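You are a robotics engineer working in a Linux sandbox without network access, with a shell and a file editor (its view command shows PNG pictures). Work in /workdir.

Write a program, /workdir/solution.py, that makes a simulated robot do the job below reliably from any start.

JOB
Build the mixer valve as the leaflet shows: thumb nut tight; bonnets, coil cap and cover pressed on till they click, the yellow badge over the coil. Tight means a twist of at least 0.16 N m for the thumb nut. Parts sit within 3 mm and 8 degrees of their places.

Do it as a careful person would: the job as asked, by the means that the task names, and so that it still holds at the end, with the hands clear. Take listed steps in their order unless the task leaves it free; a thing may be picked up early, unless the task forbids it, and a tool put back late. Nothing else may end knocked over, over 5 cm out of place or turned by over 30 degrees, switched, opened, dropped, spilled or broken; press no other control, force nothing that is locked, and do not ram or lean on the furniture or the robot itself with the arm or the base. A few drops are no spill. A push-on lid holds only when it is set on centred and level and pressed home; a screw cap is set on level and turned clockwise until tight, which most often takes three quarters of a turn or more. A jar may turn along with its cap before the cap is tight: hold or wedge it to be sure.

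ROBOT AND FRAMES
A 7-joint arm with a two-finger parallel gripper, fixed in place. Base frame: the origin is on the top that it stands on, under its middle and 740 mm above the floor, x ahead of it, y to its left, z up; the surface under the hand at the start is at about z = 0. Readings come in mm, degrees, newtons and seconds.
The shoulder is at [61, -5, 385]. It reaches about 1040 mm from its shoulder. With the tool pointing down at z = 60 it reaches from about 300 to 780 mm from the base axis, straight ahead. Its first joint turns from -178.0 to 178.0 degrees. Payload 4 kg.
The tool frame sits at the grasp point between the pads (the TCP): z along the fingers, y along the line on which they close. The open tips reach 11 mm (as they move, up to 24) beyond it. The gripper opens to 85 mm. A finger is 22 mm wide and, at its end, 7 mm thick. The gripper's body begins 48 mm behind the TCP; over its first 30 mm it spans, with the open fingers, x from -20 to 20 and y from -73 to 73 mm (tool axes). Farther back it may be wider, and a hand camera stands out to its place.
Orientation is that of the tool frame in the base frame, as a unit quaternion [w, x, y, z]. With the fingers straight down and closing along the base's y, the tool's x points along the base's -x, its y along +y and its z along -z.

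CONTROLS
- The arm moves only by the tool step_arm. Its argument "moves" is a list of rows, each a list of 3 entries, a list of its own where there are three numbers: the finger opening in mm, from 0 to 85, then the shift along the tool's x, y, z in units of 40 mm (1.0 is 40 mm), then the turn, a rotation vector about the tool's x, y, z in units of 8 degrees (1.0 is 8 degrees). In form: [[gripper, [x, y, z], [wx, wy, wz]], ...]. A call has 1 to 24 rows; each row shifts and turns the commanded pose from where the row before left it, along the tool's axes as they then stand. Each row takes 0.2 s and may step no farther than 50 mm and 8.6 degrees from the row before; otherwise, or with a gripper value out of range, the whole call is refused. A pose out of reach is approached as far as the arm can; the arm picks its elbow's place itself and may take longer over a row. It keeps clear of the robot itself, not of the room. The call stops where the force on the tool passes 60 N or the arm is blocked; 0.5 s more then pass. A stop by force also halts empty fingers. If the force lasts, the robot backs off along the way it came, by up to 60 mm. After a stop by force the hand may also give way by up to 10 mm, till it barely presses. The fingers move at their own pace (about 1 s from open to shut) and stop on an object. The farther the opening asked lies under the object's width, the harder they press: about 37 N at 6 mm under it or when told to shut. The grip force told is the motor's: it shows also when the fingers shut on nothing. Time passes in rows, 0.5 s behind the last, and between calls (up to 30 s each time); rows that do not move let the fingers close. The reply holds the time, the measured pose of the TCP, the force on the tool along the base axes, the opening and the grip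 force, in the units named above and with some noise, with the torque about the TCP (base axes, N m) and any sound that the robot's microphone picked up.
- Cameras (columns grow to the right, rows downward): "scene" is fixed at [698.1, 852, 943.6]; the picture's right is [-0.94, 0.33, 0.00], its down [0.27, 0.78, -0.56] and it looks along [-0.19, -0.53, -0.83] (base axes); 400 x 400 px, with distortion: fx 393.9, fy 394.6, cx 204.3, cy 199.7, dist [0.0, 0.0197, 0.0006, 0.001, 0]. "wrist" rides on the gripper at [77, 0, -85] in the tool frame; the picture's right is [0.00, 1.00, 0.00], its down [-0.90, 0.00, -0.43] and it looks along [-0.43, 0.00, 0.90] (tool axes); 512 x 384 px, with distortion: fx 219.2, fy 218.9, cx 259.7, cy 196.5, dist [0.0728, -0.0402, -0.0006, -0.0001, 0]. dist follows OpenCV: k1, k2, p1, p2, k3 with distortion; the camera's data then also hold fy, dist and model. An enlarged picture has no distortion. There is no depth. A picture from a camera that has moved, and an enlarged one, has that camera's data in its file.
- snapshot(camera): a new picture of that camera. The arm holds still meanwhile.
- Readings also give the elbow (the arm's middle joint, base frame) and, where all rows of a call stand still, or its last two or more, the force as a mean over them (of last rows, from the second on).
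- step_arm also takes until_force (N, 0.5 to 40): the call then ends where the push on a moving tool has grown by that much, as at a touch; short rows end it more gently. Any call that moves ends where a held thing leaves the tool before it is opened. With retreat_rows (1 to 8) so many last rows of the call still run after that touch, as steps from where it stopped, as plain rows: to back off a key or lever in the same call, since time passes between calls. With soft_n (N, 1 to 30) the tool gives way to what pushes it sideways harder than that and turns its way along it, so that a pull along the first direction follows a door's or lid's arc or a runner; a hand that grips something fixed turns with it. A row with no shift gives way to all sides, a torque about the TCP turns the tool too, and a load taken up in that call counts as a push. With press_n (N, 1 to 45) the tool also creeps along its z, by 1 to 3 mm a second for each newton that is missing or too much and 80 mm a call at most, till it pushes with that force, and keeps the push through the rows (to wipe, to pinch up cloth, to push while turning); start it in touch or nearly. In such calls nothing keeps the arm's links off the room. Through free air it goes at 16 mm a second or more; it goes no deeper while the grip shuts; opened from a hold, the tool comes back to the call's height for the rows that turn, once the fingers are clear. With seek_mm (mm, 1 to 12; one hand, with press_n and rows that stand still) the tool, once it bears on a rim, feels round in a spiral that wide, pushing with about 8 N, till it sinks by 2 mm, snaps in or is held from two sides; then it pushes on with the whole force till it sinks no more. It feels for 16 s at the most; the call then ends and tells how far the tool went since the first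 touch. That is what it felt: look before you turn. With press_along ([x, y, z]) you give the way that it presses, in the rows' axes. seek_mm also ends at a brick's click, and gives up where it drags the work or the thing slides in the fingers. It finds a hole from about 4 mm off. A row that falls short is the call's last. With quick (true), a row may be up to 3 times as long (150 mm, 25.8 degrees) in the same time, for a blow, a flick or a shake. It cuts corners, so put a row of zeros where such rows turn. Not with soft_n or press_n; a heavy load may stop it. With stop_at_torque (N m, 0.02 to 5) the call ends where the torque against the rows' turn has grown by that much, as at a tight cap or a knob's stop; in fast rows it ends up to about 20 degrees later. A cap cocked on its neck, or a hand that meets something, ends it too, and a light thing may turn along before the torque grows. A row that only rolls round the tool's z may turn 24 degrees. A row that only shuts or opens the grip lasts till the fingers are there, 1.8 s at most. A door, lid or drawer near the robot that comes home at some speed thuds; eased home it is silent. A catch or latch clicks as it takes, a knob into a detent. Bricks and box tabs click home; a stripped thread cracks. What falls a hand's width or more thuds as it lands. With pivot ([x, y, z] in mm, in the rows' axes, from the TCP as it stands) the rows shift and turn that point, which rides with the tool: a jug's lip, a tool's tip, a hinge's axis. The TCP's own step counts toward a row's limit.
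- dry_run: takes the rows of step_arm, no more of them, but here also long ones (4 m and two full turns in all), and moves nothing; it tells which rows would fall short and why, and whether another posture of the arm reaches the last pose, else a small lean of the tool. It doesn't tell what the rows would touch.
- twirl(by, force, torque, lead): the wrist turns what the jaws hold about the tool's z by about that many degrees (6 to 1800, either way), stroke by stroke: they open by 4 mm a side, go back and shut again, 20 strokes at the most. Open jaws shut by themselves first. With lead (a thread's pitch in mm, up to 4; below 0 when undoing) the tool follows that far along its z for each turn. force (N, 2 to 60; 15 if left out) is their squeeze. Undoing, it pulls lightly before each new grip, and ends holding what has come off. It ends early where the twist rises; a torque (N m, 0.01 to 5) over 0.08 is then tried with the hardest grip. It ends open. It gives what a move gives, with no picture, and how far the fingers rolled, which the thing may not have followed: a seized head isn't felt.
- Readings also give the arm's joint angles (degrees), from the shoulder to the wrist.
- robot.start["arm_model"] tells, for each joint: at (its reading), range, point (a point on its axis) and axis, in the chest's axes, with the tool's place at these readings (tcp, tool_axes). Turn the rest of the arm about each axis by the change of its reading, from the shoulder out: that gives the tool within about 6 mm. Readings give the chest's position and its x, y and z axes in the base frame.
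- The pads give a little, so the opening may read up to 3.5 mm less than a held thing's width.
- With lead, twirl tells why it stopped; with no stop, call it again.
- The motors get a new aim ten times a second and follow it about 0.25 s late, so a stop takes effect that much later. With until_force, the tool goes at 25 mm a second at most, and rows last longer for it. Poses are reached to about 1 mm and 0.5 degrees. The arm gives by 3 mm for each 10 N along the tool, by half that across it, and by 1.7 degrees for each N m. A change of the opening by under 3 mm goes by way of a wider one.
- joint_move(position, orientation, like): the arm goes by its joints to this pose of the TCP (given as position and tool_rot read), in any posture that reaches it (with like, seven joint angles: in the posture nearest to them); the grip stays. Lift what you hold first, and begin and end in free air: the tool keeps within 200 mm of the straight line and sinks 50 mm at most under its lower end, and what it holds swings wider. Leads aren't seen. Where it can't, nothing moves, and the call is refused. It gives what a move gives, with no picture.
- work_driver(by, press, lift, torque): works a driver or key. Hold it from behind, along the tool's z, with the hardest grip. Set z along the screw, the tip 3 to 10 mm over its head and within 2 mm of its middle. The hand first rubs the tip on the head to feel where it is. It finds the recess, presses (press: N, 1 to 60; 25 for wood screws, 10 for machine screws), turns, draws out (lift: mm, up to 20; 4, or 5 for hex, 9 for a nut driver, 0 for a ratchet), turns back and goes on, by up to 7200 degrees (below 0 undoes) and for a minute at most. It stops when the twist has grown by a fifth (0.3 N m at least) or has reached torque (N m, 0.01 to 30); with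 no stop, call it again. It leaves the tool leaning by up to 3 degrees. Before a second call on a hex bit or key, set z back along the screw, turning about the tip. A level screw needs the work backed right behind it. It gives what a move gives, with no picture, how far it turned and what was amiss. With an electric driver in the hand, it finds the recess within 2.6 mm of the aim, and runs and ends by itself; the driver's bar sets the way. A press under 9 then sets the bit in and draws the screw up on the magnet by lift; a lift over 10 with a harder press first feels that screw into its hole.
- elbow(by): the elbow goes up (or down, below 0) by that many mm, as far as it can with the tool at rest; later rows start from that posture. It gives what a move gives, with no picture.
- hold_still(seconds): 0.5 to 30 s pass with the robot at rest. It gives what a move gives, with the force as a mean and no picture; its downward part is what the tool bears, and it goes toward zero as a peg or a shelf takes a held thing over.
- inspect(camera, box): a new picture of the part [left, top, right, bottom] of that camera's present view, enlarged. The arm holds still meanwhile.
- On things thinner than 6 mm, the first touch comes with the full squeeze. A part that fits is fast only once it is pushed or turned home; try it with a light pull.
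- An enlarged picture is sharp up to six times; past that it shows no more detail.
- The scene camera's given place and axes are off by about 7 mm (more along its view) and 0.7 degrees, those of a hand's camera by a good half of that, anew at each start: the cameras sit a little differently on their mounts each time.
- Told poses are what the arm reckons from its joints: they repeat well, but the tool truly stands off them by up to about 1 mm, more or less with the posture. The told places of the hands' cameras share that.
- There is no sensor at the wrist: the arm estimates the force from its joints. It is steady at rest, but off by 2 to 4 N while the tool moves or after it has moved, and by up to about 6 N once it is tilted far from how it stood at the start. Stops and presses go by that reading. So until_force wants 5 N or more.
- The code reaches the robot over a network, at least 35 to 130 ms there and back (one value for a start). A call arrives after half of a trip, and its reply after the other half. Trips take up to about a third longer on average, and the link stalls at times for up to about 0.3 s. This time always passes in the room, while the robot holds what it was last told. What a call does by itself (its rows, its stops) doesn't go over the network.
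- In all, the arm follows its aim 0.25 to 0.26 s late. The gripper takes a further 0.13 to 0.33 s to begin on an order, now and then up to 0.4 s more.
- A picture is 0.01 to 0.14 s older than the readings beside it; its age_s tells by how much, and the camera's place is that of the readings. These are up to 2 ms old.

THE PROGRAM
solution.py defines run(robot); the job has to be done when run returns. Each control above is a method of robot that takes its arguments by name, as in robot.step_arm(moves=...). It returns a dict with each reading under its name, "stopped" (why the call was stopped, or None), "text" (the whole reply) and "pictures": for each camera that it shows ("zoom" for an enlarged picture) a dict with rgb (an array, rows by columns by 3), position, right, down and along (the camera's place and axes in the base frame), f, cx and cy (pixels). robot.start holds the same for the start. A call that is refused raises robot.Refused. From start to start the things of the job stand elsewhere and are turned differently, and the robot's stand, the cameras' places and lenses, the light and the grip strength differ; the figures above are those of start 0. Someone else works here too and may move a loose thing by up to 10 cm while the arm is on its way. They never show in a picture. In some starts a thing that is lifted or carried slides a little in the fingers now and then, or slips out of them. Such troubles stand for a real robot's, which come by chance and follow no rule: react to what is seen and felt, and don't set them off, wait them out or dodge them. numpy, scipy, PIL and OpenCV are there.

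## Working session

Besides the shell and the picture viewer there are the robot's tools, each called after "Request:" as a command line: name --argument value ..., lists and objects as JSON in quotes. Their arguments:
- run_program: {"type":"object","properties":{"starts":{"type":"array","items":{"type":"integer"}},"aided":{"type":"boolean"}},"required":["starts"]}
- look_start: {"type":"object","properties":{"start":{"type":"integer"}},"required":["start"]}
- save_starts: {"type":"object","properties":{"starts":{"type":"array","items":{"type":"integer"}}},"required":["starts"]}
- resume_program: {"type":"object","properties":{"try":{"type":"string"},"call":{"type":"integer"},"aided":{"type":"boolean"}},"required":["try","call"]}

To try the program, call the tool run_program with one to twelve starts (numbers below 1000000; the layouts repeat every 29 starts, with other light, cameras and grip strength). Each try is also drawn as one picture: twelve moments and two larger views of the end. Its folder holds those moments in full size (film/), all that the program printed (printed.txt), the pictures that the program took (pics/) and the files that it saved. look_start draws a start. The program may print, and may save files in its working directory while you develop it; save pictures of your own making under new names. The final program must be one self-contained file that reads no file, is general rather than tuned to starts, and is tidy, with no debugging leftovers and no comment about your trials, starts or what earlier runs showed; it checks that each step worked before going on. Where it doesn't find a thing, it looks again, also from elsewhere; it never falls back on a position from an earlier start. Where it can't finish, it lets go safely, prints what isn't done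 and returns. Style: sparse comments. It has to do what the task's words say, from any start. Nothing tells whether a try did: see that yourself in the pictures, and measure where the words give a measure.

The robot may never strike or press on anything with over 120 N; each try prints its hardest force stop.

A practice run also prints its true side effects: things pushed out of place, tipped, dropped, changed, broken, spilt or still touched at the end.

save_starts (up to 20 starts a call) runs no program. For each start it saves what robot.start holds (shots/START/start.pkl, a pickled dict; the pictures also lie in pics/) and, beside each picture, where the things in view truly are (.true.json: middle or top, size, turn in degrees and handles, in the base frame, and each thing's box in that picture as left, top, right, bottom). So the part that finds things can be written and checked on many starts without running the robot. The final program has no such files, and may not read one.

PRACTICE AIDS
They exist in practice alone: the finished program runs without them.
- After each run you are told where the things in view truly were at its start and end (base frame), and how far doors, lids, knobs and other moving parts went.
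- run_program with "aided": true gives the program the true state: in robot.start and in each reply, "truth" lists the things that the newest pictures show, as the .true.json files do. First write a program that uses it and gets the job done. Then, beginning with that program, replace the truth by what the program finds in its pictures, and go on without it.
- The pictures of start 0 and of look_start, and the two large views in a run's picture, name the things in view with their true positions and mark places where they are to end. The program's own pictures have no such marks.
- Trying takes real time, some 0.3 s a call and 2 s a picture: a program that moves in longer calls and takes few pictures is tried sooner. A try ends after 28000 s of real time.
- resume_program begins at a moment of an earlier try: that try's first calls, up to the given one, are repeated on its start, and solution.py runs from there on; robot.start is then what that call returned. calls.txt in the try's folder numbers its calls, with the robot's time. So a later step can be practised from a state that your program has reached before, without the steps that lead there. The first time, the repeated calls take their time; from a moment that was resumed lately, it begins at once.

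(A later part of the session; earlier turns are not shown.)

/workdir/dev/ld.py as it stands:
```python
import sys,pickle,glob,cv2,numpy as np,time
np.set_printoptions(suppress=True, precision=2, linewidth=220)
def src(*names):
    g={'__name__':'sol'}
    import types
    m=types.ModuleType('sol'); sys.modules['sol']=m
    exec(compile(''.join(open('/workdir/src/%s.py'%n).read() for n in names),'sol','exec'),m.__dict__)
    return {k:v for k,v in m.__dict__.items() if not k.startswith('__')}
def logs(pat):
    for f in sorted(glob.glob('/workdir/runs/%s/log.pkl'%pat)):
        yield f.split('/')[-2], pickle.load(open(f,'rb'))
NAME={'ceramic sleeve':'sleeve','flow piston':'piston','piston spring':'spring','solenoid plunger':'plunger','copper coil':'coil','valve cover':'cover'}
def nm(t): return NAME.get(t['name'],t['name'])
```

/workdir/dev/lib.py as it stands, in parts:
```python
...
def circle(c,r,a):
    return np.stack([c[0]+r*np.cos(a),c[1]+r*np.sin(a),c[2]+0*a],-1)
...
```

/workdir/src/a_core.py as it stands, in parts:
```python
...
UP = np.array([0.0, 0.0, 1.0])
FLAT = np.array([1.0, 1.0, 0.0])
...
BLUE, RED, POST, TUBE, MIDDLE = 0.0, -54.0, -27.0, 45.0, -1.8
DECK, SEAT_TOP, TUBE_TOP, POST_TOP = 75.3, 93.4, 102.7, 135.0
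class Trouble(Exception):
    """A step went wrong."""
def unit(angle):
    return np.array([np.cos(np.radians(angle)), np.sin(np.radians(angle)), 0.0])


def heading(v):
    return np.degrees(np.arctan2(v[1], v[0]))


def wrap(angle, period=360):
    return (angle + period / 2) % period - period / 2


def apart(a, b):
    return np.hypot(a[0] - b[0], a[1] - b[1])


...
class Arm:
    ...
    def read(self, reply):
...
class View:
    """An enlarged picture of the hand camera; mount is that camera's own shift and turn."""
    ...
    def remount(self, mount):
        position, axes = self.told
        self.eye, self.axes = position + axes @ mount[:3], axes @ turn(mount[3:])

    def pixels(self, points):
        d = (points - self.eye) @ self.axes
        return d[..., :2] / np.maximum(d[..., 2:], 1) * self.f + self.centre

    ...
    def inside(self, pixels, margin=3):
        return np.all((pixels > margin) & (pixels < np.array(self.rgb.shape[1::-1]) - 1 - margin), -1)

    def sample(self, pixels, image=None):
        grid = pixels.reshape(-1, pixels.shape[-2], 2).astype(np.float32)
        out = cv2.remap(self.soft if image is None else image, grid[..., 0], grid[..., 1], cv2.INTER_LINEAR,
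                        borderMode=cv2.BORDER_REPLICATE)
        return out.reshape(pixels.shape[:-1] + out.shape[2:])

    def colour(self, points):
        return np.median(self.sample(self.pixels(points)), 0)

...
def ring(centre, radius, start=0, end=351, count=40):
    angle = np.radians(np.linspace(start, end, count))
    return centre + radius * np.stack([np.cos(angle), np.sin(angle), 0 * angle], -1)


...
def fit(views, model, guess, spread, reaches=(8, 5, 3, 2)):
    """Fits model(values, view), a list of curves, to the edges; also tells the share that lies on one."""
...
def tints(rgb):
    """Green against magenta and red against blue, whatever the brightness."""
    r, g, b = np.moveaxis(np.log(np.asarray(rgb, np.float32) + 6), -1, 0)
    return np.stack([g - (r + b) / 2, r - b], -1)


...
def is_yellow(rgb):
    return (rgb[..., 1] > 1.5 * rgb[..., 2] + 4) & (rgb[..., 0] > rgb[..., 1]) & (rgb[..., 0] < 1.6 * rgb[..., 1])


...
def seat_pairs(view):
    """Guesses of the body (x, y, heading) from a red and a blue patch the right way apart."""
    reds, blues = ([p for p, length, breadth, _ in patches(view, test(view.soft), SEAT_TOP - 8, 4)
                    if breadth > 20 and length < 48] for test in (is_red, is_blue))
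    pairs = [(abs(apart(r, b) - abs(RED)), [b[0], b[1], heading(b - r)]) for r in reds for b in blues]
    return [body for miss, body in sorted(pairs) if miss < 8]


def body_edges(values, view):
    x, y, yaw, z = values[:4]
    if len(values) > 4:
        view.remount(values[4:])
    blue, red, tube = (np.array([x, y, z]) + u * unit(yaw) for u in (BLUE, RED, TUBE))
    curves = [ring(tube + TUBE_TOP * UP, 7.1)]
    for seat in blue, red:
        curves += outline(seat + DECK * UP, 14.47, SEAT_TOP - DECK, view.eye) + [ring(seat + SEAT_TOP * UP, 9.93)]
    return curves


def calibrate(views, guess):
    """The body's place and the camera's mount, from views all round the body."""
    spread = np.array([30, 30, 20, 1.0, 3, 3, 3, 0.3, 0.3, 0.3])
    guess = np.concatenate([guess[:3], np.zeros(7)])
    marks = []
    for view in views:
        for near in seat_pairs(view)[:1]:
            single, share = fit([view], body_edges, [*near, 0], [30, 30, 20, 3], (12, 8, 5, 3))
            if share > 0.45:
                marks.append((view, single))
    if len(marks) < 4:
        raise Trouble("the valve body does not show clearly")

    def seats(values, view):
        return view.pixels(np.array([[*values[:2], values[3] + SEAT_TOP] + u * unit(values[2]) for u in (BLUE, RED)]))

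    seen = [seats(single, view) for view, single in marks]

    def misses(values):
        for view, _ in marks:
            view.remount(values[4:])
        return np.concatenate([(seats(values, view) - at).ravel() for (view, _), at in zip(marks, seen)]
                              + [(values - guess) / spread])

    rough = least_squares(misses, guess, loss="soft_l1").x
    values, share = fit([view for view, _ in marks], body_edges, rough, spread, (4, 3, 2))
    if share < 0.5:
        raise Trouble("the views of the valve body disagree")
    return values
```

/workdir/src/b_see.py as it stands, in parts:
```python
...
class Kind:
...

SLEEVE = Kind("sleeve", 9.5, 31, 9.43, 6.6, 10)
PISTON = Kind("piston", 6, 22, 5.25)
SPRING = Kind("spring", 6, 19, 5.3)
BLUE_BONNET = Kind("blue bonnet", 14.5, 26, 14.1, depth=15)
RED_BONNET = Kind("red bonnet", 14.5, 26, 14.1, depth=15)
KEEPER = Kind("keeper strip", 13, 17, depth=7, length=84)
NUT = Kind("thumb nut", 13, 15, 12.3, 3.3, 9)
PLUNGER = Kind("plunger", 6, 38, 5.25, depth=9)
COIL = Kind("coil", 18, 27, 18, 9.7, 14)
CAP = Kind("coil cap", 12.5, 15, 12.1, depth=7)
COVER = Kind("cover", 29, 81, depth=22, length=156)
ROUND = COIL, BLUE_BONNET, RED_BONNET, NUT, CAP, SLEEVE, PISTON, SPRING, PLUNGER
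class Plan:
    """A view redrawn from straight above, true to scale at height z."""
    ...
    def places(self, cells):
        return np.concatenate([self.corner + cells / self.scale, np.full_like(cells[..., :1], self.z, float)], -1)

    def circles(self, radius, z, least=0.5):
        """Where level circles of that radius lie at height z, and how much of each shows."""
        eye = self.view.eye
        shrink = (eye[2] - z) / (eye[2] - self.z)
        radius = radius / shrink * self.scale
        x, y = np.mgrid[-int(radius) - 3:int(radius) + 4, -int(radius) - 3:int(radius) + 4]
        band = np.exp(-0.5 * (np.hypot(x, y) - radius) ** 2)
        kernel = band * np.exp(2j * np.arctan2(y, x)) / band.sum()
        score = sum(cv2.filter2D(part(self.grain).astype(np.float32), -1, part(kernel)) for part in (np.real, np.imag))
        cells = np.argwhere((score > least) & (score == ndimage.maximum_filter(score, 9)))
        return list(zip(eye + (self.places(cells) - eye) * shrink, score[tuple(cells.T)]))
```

View /workdir/pics/m.png

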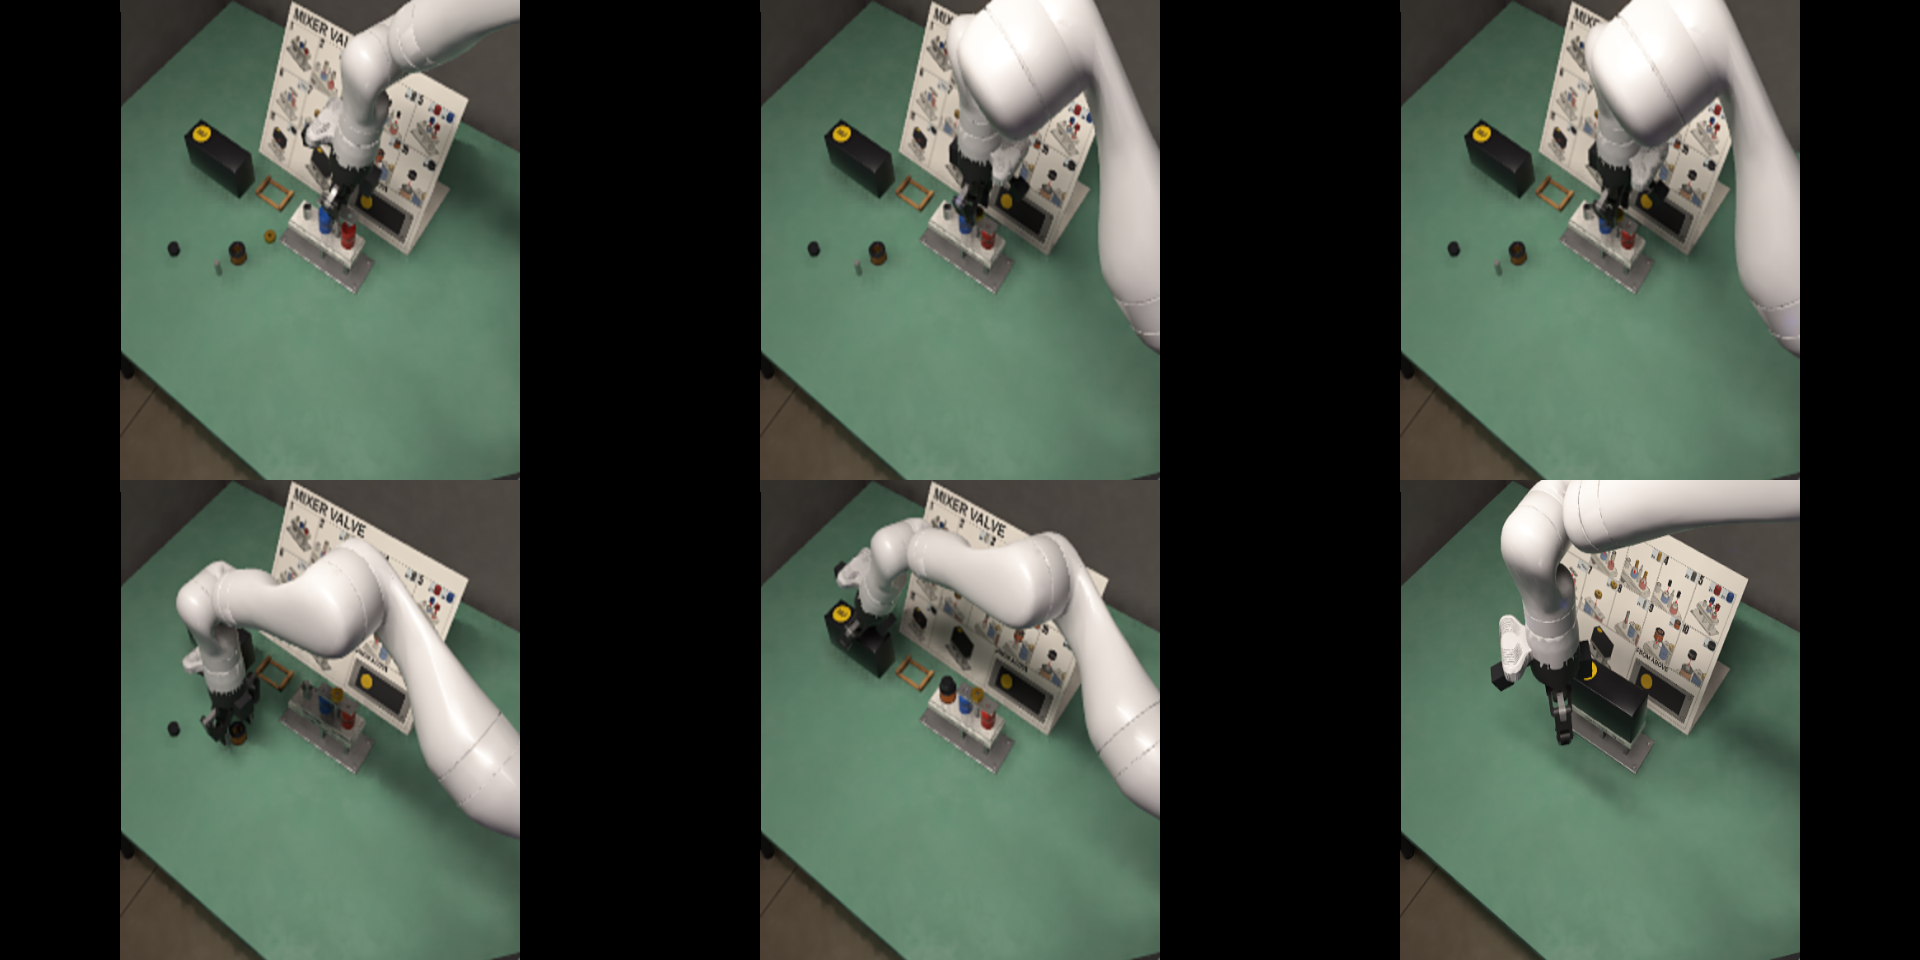

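```bash
cd /workdir && python - <<'E'
import re
s=open('src/a_core.py').read()
i=s.index('def calibrate(')
s=s[:i]+'''def calibrate(views, guess):
    """The body's place (x, y, heading, z) and the camera's mount, from views all round the body."""
    guess = np.concatenate([guess[:3], np.zeros(7)])
    spread = np.array([30, 30, 20, 0.7, 4, 4, 6, 0.4, 0.4, 0.4])

    def marks(values, view):
        return view.pixels(np.array([[*values[:2], values[3] + z] + u * unit(values[2])
                                     for u, z in ((RED, SEAT_TOP), (BLUE, SEAT_TOP), (TUBE, TUBE_TOP))]))

    def misses(values):
        out = [(values - guess) / spread]
        for view, at in seen:
            view.remount(values[4:])
            out.append((marks(values, view) - at).ravel() * (view.eye[2] - SEAT_TOP) / view.f / 0.25)
        return np.concatenate(out)

    fits = [(view, *fit([view], body_edges, [*near, 0], [30, 30, 20, 10], (12, 8, 5, 3, 2)))
            for view in views for near in seat_pairs(view)[:1]]
    seen = [(view, marks(single, view)) for view, single, share in fits if share > 0.5]
    if len(seen) < len(views) - 2:
        raise Trouble("the valve body does not show clearly")
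    values = least_squares(misses, guess, loss="soft_l1").x
    if np.median(abs(misses(values))) > 2:
        raise Trouble("the views of the valve body disagree")
    return values
'''
s=s.replace('''    if len(values) > 4:
        view.remount(values[4:])
''','').replace('x, y, yaw, z = values[:4]','x, y, yaw, z = values')
open('src/a_core.py','w').write(s)
E
cat >> src/b_see.py <<'E'

    def along(self, points, angle):
        """How well the points lie on an edge that runs at that angle."""
        eye = self.view.eye
        level = eye + (points - eye) * (eye[2] - self.z) / (eye[2] - points[..., 2:])
        cells = np.moveaxis((level[..., :2] - self.corner) * self.scale, -1, 0)
        grain = ndimage.map_coordinates(self.grain, cells, order=1)
        return -np.real(grain * np.exp(-2j * np.radians(angle))).mean(-1)


@dataclass(eq=False)
class Thing:
    """A part on the bench: the middle of its top, and where its long axis or its badge points."""
    kind: Kind
    top: np.ndarray
    yaw: float = 0.0


def looks_like(kind, view, top, bench):
    face = view.colour(ring(top, 4.7 if kind is SPRING else 0.85 * kind.edge))
    core = view.colour(ring(top, min(0.5 * kind.hole or 2.5, 2.5)))
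    green, warm = tints(face) - bench
    grey, holed = green < -0.1 and -0.08 < warm < 0.3, core.mean() < 0.5 * face.mean()
    pale = face.min() > 235
    return {COIL: grey and holed, SLEEVE: grey and holed, SPRING: grey and holed,
            BLUE_BONNET: green < -0.15 and warm < -0.05, RED_BONNET: green < -0.33 and warm > 0.35,
            NUT: holed and (warm > 0.22 or pale), CAP: grey and not holed and not pale,
            PISTON: face[0] > 1.08 * face[2] and warm > 0.24 and not holed,
            PLUNGER: grey and warm <= 0.24 and not holed}[kind]


def round_things(plan, bench, kinds=ROUND):
    found = []
    for kind in kinds:
        holes = plan.circles(kind.hole, kind.height) if kind.hole else None
        for top, _ in plan.circles(kind.edge, kind.height, 0.68):
            if ((holes is None or any(apart(top, hole) < 1.3 for hole, _ in holes))
                    and all(apart(top, other.top) > other.kind.radius + 2 for other in found)
                    and looks_like(kind, plan.view, top, bench)):
                found.append(Thing(kind, top))
    return found


def keepers(plan):
    outer, inner = ([p for p, _ in plan.circles(radius, KEEPER.height, 0.55)] for radius in (4.3, 3.6))
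    return [Thing(KEEPER, (a + b) / 2, heading(b - a)) for k, a in enumerate(outer) for b in outer[:k]
            if 47 < apart(a, b) < 57 and any(apart(c, (a + b) / 2) < 1.2 for c in inner)][:1]


def covers(plan, bench):
    view, found = plan.view, []
    for badge, _ in plan.circles(20, COVER.height, 0.6):
        if is_yellow(view.colour(ring(badge, 18))):
            scores = []
            for yaw in range(360):
                line = badge + np.linspace(-115, 20, 28)[:, None] * unit(yaw)
                side = unit(yaw + 90)
                at = view.pixels(np.vstack([line[:18] + k * 25 * side for k in (-1, 1)]))
                dark = (tints(view.sample(at))[:, 0] < bench[0] - 0.1) | ~view.inside(at)
                scores.append(2 * dark.mean() + sum(plan.along(line + k * 28.9 * side, yaw) for k in (-1, 1)))
            yaw = int(np.argmax(scores))
            found.append(Thing(COVER, badge - BADGE * unit(yaw), yaw))
    return found


def things_in(view, bench):
    plan = Plan(view, 25)
    large = keepers(plan) + covers(plan, bench)
    return large + [thing for thing in round_things(plan, bench) if all(
        block_distance(thing.top[None] * FLAT, np.array([block_of(other)]))[0] > 0 for other in large)]


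def block_of(thing):
    """x, y, heading, half length, half breadth, rounding and top of an upright block."""
    kind = thing.kind
    if kind.length:
        return [*thing.top[:2], thing.yaw, kind.length / 2, kind.radius, 0, thing.top[2]]
    return [*thing.top[:2], 0, 0, 0, kind.radius, thing.top[2] + 5 * (kind in (BLUE_BONNET, RED_BONNET))]


def block_distance(points, blocks):
    """For each point, the distance to the nearest block."""
    x, y, yaw, length, breadth, rounding, top = blocks.T
    local = (points[:, :1] - x + 1j * (points[:, 1:2] - y)) * np.exp(-1j * np.radians(yaw))
    a, b = abs(local.real) - length, abs(local.imag) - breadth
    beside = np.hypot(np.maximum(a, 0), np.maximum(b, 0)) + np.minimum(np.maximum(a, b), 0) - rounding
    above = points[:, 2:] - top
    return (np.hypot(np.maximum(beside, 0), np.maximum(above, 0)) + np.minimum(np.maximum(beside, above), 0)).min(1)


BADGE = 47.3
E
cat > dev/t3.py <<'E'
from ld import *
globals().update(src('a_core','b_see'))
for name,L in logs('011_*'):
    V=[View(l['pic'],np.zeros(6)) for l in L if 'measure' in l['tag']]
    o,yaw=L[-1]['body']
    if o is None: continue
    vals=calibrate(V,np.array([*o[:2],yaw])); m=vals[4:]
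    v=View(L[8]['pic'],m); bench=np.median(tints(v.soft).reshape(-1,2),0); print(name,vals,bench)
    for i,l in enumerate(L):
        if not l['tag'].startswith(('zoom','tile')): continue
        v=View(l['pic'],m); t0=time.time(); T=things_in(v,bench); dt=time.time()-t0
        tr=[t for t in l['truth'] if nm(t) not in('leaflet','keeper rest')]; used=set(); out=[]
        for th in T:
            c=[j for j,t in enumerate(tr) if apart(t['centre'],th.top)<8]
            if not c: out.append('FALSE %s %s'%(th.kind.name,v.pixels(th.top).astype(int)))
            else:
                used.add(c[0]); t=tr[c[0]]
                if nm(t)!=th.kind.name: out.append('WRONG %s as %s'%(nm(t),th.kind.name))
                if th.kind.length and abs(wrap(t['yaw']-th.yaw,180))>2: out.append('YAW %s %d'%(nm(t),wrap(t['yaw']-th.yaw,180)))
        for j,t in enumerate(tr):
            px=v.pixels(np.array([*t['centre'][:2],t['foot_top_z'][1]]))
            if j not in used and v.inside(px,t['size'][0]*v.f/800+6) and v.soft[int(px[1]),int(px[0])+0].mean()>-1: out.append('miss %s %s'%(nm(t),px.astype(int)))
        if out: print('  ',i,l['tag'][:14],out)
E
cd dev; python t3.py
```

```text
011_start11 [ 552.47 -264.32    0.92   -0.75   -0.99    3.09    8.73    0.16   -0.19   -0.62] [0.21 0.01]
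   8 tile main<run ['FALSE coil cap [392 146]', 'FALSE plunger [262  47]']
   9 tile main<run ['FALSE plunger [499  37]', 'FALSE plunger [221  19]']
   10 tile main<run ['FALSE plunger [470  29]']
   17 tile main<run ['FALSE blue bonnet [ 25 224]', 'FALSE red bonnet [ 22 295]', 'FALSE piston [487 307]', 'FALSE piston [493 148]', 'FALSE piston [55 76]', 'FALSE spring [ 23 165]', 'FALSE plunger [468 366]', 'FALSE plunger [363 220]', 'FALSE plunger [378 219]', 'FALSE plunger [498 218]', 'FALSE plunger [493  65]']
   18 tile main<run ['FALSE blue bonnet [259 225]', 'FALSE red bonnet [257 294]', 'FALSE spring [259 164]', 'FALSE plunger [259 259]']
   20 zoom ceramic s ['FALSE blue bonnet [ 53 109]', 'FALSE red bonnet [ 49 318]', 'FALSE plunger [ 42 227]']
   23 tile main<run ['FALSE piston [ 49 339]']
011_start16 [576.36 202.66  44.71  -0.04   0.04  -3.99  -6.8    0.05  -0.47  -0.2 ] [ 0.22 -0.  ]
   9 tile main<run ['FALSE plunger [227  18]']
   10 tile main<run ['FALSE plunger [490  26]']
   16 tile main<run ['FALSE coil cap [255 331]', 'FALSE piston [325 164]', 'FALSE piston [431  91]', 'FALSE piston [459  36]', 'FALSE plunger [196 245]', 'FALSE plunger [199 196]', 'FALSE plunger [409 159]']
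   17 tile main<run ['FALSE blue bonnet [257 224]', 'FALSE red bonnet [257 295]', 'FALSE plunger [260 265]', 'FALSE plunger [457 247]', 'FALSE plunger [460 198]']
   24 tile main<run ['FALSE piston [443 365]', 'FALSE piston [317 179]', 'FALSE piston [454 263]', 'FALSE piston [493 211]', 'FALSE plunger [422 327]']
011_start20 [576.88 202.93  44.84  -0.46  -2.3    1.43  -4.85   0.17   0.21   0.39] [ 0.05 -0.09]
   8 tile main<run ['FALSE piston [398 157]', 'miss spring [ 29 241]']
   9 tile main<run ['miss spring [275 238]', 'miss spring [145 164]', 'miss blue bonnet [151 223]']
   10 tile main<run ['miss spring [411 168]', 'miss blue bonnet [417 226]']
   12 zoom piston sp ['miss spring [259 194]']
   13 zoom piston sp ['miss spring [243 186]']
   14 zoom blue bonn ['miss blue bonnet [242 197]']
   16 tile main<run ['FALSE piston [381 316]']
   17 tile main<run ['FALSE red bonnet [257 287]', 'FALSE piston [310  80]', 'miss sleeve [ 97 304]', 'miss sleeve [203 243]', 'miss plunger [50 14]', 'miss coil [123  28]']
   18 tile main<run ['miss sleeve [369 305]', 'miss sleeve [475 244]', 'miss plunger [323  17]', 'miss coil [396  30]']
   19 zoom ceramic s ['miss sleeve [232 211]']
   20 zoom ceramic s ['FALSE red bonnet [414 332]', 'miss sleeve [249 202]']
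   21 zoom flow pist ['FALSE red bonnet [109 132]']
   23 tile main<run ['FALSE cover [ 40 -28]']
   24 tile main<run ['FALSE cover [288 -26]', 'miss plunger [ 60 301]', 'miss coil [130 306]', 'miss coil cap [ 67 193]']
   25 tile main<run ['miss plunger [333 302]', 'miss coil [403 307]', 'miss coil cap [340 194]']
   27 zoom solenoid  ['miss plunger [222 215]', 'miss coil [427 231]']
   28 zoom copper co ['miss plunger [ 38 196]', 'miss coil [243 212]']
   29 zoom coil cap  ['miss coil cap [235 203]']
   30 zoom valve cov ['FALSE cover [196  -5]', 'miss cover [269 170]']
011_start24 [578.4  202.99  44.96  -0.31  -0.16   0.21   0.61  -0.26  -0.56  -0.46] [ 0.23 -0.17]
   9 tile main<run ['FALSE plunger [229  15]']
   10 tile main<run ['FALSE plunger [487  22]']
   18 tile main<run ['FALSE piston [345 348]', 'FALSE plunger [  9 260]', 'FALSE plunger [225 295]', 'FALSE plunger [243 248]', 'FALSE plunger [455 355]', 'FALSE plunger [475 273]']
   19 tile main<run ['FALSE blue bonnet [261 223]', 'FALSE red bonnet [257 288]', 'FALSE plunger [259 258]', 'FALSE plunger [477 295]', 'FALSE plunger [494 248]']
   21 zoom ceramic s ['miss sleeve [246 206]']
   25 tile main<run ['miss coil [101 315]']
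   26 tile main<run ['miss coil [364 315]']
011_start3 [ 552.78 -265.      0.     -0.01    2.66    4.19   -8.04   -0.37   -0.46   -0.  ] [ 0.24 -0.14]
   9 tile main<run ['FALSE plunger [228  16]']
   11 zoom flow pist ['FALSE piston [280 181]']
   16 tile main<run ['FALSE coil cap [272 301]', 'FALSE piston [466 362]', 'FALSE piston [458 308]', 'FALSE piston [339 231]', 'FALSE piston [436 117]', 'FALSE piston [462  47]', 'FALSE plunger [212 218]', 'FALSE plunger [443 202]', 'FALSE plunger [216 168]']
   17 tile main<run ['FALSE blue bonnet [260 220]', 'FALSE red bonnet [259 290]', 'FALSE piston [478 218]', 'FALSE plunger [259 256]']
   19 zoom ceramic s ['FALSE red bonnet [ 51 125]', 'FALSE plunger [63 38]']
   21 zoom flow pist ['miss piston [ 55 292]']
   25 tile main<run ['FALSE piston [448 363]', 'FALSE piston [474 325]', 'FALSE piston [488 222]', 'FALSE plunger [453 287]']
   26 tile main<run ['miss thumb nut [255 340]']
011_start4 [576.56 203.54  45.31   0.09   2.23   4.87 -10.37   0.09   0.67  -0.41] [ 0.22 -0.23]
   8 tile main<run ['FALSE coil cap [390  36]', 'FALSE coil cap [464  59]']
   9 tile main<run ['FALSE plunger [213  18]']
   10 tile main<run ['FALSE plunger [483  28]']
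   15 tile main<run ['FALSE piston [456 206]', 'FALSE piston [469 157]', 'FALSE plunger [323 153]', 'FALSE plunger [336 149]', 'FALSE plunger [455 266]', 'FALSE plunger [444 124]']
   16 tile main<run ['FALSE blue bonnet [247 224]', 'FALSE red bonnet [249 293]', 'FALSE plunger [247 260]', 'miss spring [ 66 332]']
   17 tile main<run ['miss spring [338 332]']
   19 zoom flow pist ['FALSE red bonnet [443 164]', 'FALSE plunger [454  72]']
   20 zoom piston sp ['miss spring [215 206]']
   21 zoom ceramic s ['FALSE red bonnet [ 76 165]', 'FALSE plunger [84 72]']
   25 tile main<run ['miss coil [ 74 323]']
   26 tile main<run ['miss coil [346 324]']
   28 zoom copper co ['miss coil [212 206]']
011_start9 [578.26 201.81  45.06  -0.41  -0.28  -0.2    3.16  -0.1   -0.43  -0.12] [ 0.23 -0.13]
   8 tile main<run ['WRONG spring as plunger']
   9 tile main<run ['FALSE plunger [226  16]']
   10 tile main<run ['FALSE plunger [481  24]']
   14 zoom blue bonn ['miss piston [466 117]']
   16 tile main<run ['FALSE coil cap [393 284]', 'FALSE sleeve [ 11 161]', 'FALSE piston [306 290]', 'FALSE piston [455 335]', 'FALSE piston [373 212]', 'FALSE piston [408  42]', 'FALSE plunger [  9 261]', 'FALSE plunger [305 301]', 'FALSE plunger [308 252]', 'FALSE plunger [357 292]', 'FALSE plunger [446 234]', 'FALSE plunger [476 101]']
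   17 tile main<run ['FALSE blue bonnet [259 223]', 'FALSE red bonnet [258 292]', 'FALSE sleeve [261 160]', 'miss thumb nut [121 193]']
   18 tile main<run ['FALSE plunger [363 338]', 'miss spring [361 338]', 'miss thumb nut [382 194]']
   22 zoom keeper st ['FALSE plunger [ 24 278]']
   24 tile main<run ['FALSE piston [281 269]', 'FALSE piston [388 314]', 'FALSE piston [470 249]', 'FALSE spring [ 81 370]', 'FALSE plunger [398 294]']
```

```bash
cd /workdir && python - <<'E'
s=open('src/b_see.py').read()
s=s.replace('KEEPER = Kind("keeper strip", 13, 17, depth=7, length=84)','KEEPER = Kind("keeper strip", 13, 3, depth=7, length=84)')
s=s.replace('SLEEVE = Kind("sleeve", 9.5, 31, 9.43, 6.6, 10)','SLEEVE = Kind("sleeve", 9.5, 31, 9.4, 6.6, 9)')
s=s.replace('Kind("coil", 18, 27, 18, 9.7, 14)','Kind("coil", 18, 27, 17.3, 9.7, 14)').replace('13, 15, 12.3, 3.3, 9','13, 15, 12.1, 3.3, 9')
s=s.replace('\n\nBADGE = 47.3\n','').replace('ROUND = ','BADGE, KEEPER_TOP = 47.3, 17.0\nROUND = ')
s=s.replace('plan.circles(radius, KEEPER.height, 0.55)','plan.circles(radius, KEEPER_TOP, 0.55)')
s=s.replace('''        return list(zip(eye + (self.places(cells) - eye) * shrink, score[tuple(cells.T)]))''',
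'''        found = zip(eye + (self.places(cells) - eye) * shrink, score[tuple(cells.T)])
        return sorted(found, key=lambda circle: -circle[1])''')
s=s.replace('''    yaw: float = 0.0
''','''    yaw: float = 0.0
    score: float = 1.0
''')
s=s.replace('for top, _ in plan.circles(kind.edge','for top, score in plan.circles(kind.edge').replace('other.kind.radius + 2 for','other.kind.radius + kind.radius for').replace('found.append(Thing(kind, top))','found.append(Thing(kind, top, 0.0, score))')
s=s.replace("found.append(Thing(COVER, badge - BADGE * unit(yaw), yaw))","found.append(Thing(COVER, badge - BADGE * unit(yaw), yaw, scores[yaw] / 4))")
s=s.rstrip('\n')+'''


def top_edges(kind, top, yaw):
    if not kind.length:
        return [ring(top, radius) for radius in (kind.edge, kind.hole) if radius]
    ahead, side = unit(yaw), unit(yaw + 90)
    if kind is KEEPER:
        length, breadth, rings = 42, 13, [(-27, 4.3), (0, 3.6), (27, 4.3)]
    else:
        length, breadth, rings = 77.3, 28.85, [(BADGE, 20)]
    t = np.linspace(-0.85, 0.85, 20)[:, None]
    return ([ring(top + u * ahead, radius, 0, 345, 24) for u, radius in rings]
            + [top + t * length * ahead + k * breadth * side for k in (-1, 1)]
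            + [top + t[::2] * breadth * side + k * length * ahead for k in (-1, 1)])


def refined(thing, view):
    kind = thing.kind
    rise = 10 if kind is KEEPER else 1e-3
    values, share = fit([view], lambda v, _: top_edges(kind, v[:3], v[3]), [*thing.top, thing.yaw], [5, 5, rise, 5],
                        (8, 5, 3, 2) if kind.length else (4, 3, 2))
    return Thing(kind, values[:3], values[3], share)


class Bench:
    """What is known of the bench round the valve body."""
    CELL, HALF = 4, 140

    def __init__(self, origin, yaw, tint):
        self.origin, self.yaw, self.tint = origin, yaw, tint
        steps = np.moveaxis(np.mgrid[-self.HALF:self.HALF, -self.HALF:self.HALF, :1], 0, -1)[:, :, 0]
        self.cells = origin * FLAT + self.CELL * steps
        self.bare = np.zeros(steps.shape[:2], bool)
        self.pale = self.bare.copy()
        self.things, self.leaflet, self.body = [], [], []
        for u, length, breadth, rounding, top in (
                (-1.5, 100, 38, 0, 7), (-2.5, 78, 29, 0, 68), (MIDDLE, 74, 25, 0, DECK), (POST, 0, 0, 5.5, POST_TOP),
                (BLUE, 0, 0, 14.5, SEAT_TOP), (RED, 0, 0, 14.5, SEAT_TOP), (TUBE, 0, 0, 9, TUBE_TOP)):
            self.body.append([*self.on_body(u)[:2], yaw, length, breadth, rounding, top])

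    def on_body(self, u, z=0.0):
        return self.origin + u * unit(self.yaw) + z * UP

    def blocks(self, without=None):
        return np.array(self.body + self.leaflet + [block_of(thing) for thing in self.things if thing is not without])

    def is_bare(self, rgb):
        return (np.linalg.norm((tints(rgb) - self.tint) * [1, 0.7], axis=-1) < 0.085) & (rgb[..., 1] > 25)

    def note_bare(self, view):
        at = view.pixels(self.cells)
        rgb, seen = view.sample(at), view.inside(at)
        self.bare |= seen & self.is_bare(rgb)
        self.pale |= seen & (rgb.min(-1) > 70)

    def find_leaflet(self):
        """The leaflet is a tent, 420 wide, 265 high and 193 deep; it shows by its front edge."""
        evidence = np.where(self.bare, -1, self.pale).astype(np.float32)
        x, y = self.CELL * np.mgrid[-60:61, -60:61]
        best = 0.35, None
        for yaw in range(0, 360, 2):
            local = (x + 1j * y) * np.exp(-1j * np.radians(yaw))
            along, behind = abs(local.real), local.imag
            paper = (along < 210) & (behind > 0) & (behind < 24)
            border = (along < 234) & (abs(behind) < 24) & ~paper
            score = cv2.filter2D(evidence, -1, (paper * 0.5 / paper.sum() - border * 0.5 / border.sum()),
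                                 borderType=cv2.BORDER_CONSTANT)
            if score.max() > best[0]:
                best = score.max(), yaw, self.cells[np.unravel_index(score.argmax(), score.shape)]
        if best[1] is not None:
            _, yaw, edge = best
            self.leaflet = [[*(edge + (front + 193) / 2 * unit(yaw + 90))[:2], yaw, 214, (193 - front) / 2, 0,
                             min(2 * front + 24, 270)] for front in range(-4, 130, 8)]
        return best

    def note_things(self, view):
        def gone(thing):
            at = view.pixels(ring(thing.top, 0.7 * thing.kind.radius))
            return view.inside(at).all() and self.is_bare(view.sample(at)).mean() > 0.7

        self.things = [thing for thing in self.things if not gone(thing)]
        fixed, seen = np.array(self.body + self.leaflet), []
        for thing in things_in(view, self.tint):
            if block_distance(np.linspace(thing.top, view.eye, 80), fixed).min() > 0:
                thing.score -= 0.3 * apart(view.eye, thing.top) / view.eye[2]
                same = [old for old in self.things if apart(old.top, thing.top) < old.kind.radius + thing.kind.radius]
                if all(old.score < thing.score + 0.1 for old in same):
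                    self.things = [old for old in self.things if old not in same] + [thing]
                    seen.append(thing)
        return seen
'''
open('src/b_see.py','w').write(s)
E
cat > dev/t4.py <<'E'
from ld import *
globals().update(src('a_core','b_see'))
for name,L in logs('011_*'):
    V=[View(l['pic'],np.zeros(6)) for l in L if 'measure' in l['tag']]
    o,yaw=L[-1]['body']
    if o is None: continue
    vals=calibrate(V,np.array([*o[:2],yaw])); m=vals[4:]
    v=View(L[0]['pic'],m); o=np.array([*vals[:2],vals[3]]); tint=tints(v.colour(ring(o*FLAT,110)))
    B=Bench(o,vals[2],tint); V=[View(l['pic'],m) for l in L if l['tag'].startswith('tile')]
    for v in V: B.note_bare(v)
    t0=time.time(); best=B.find_leaflet(); dt=time.time()-t0
    TT={tuple(t['centre']):t for l in L for t in l['truth']}
    print(name,tint,best,best[2]+96.5*unit(best[1]+90),[(t['centre'],t['yaw']) for t in TT.values() if t['name']=='leaflet'],round(dt,1))
    for v in V: B.note_things(v)
    tr=[t for t in TT.values() if nm(t) not in('leaflet','keeper rest')]
    for th in B.things:
        c=[t for t in tr if apart(t['centre'],th.top)<8 and nm(t)==th.kind.name]
        if c: tr.remove(c[0])
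        else: print('   false',th)
    print('   missed',[nm(t) for t in tr])
E
cd dev; python t4.py
```

```text
011_start11 [ 0.23 -0.  ] (np.float32(0.89242816), 184, array([ 520.47, -396.32,    0.  ])) [ 527.21 -492.59    0.  ] [([525.0, -492.0, 133.0], -176.0)] 0.5
   false Thing(kind=Kind(name='piston', radius=6, height=22, edge=5.25, hole=0.0, depth=8.0, length=0.0), top=array([ 694.8 , -292.79,   22.  ]), yaw=0.0, score=np.float64(0.6318729023158068))
   missed []
011_start16 [0.21 0.01] (np.float32(0.8650157), 224, array([720.36, 182.66,   0.  ])) [787.39 113.25   0.  ] [([787.0, 112.0, 133.0], -136.0)] 0.5
   missed []
011_start20 [ 0.23 -0.2 ] (np.float32(0.9054577), 222, array([592.88, 102.93,   0.  ])) [657.45  31.22   0.  ] [([658.0, 32.0, 133.0], -137.0)] 0.5
   false Thing(kind=Kind(name='piston', radius=6, height=22, edge=5.25, hole=0.0, depth=8.0, length=0.0), top=array([703.34, 257.7 ,  22.  ]), yaw=0.0, score=np.float64(0.596519385671889))
   missed []
011_start24 [ 0.23 -0.17] (np.float32(0.93656355), 206, array([734.4 , 122.99,   0.  ])) [776.71  36.26   0.  ] [([774.0, 38.0, 133.0], -153.0)] 0.5
   missed []
011_start3 [ 0.23 -0.12] (np.float32(0.8758167), 178, array([ 660.78, -397.  ,    0.  ])) [ 657.41 -493.45    0.  ] [([653.0, -493.0, 133.0], 178.0)] 0.5
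   missed []
011_start4 [ 0.22 -0.23] (np.float32(0.9816102), 244, array([676.56,  95.54,   0.  ])) [763.3   53.23   0.  ] [([763.0, 50.0, 133.0], -116.0)] 0.5
   missed []
011_start9 [ 0.23 -0.12] (np.float32(0.94653726), 224, array([742.26,  89.81,   0.  ])) [809.29  20.4    0.  ] [([810.0, 24.0, 133.0], -136.0)] 0.5
   false Thing(kind=Kind(name='plunger', radius=6, height=38, edge=5.25, hole=0.0, depth=9, length=0.0), top=array([401.04, 227.53,  38.  ]), yaw=0.0, score=np.float64(0.7291215950013961))
   false Thing(kind=Kind(name='spring', radius=6, height=19, edge=5.3, hole=0.0, depth=8.0, length=0.0), top=array([703.41, 229.43,  19.  ]), yaw=0.0, score=np.float64(0.5839602675824603))
   missed ['spring', 'thumb nut']
```

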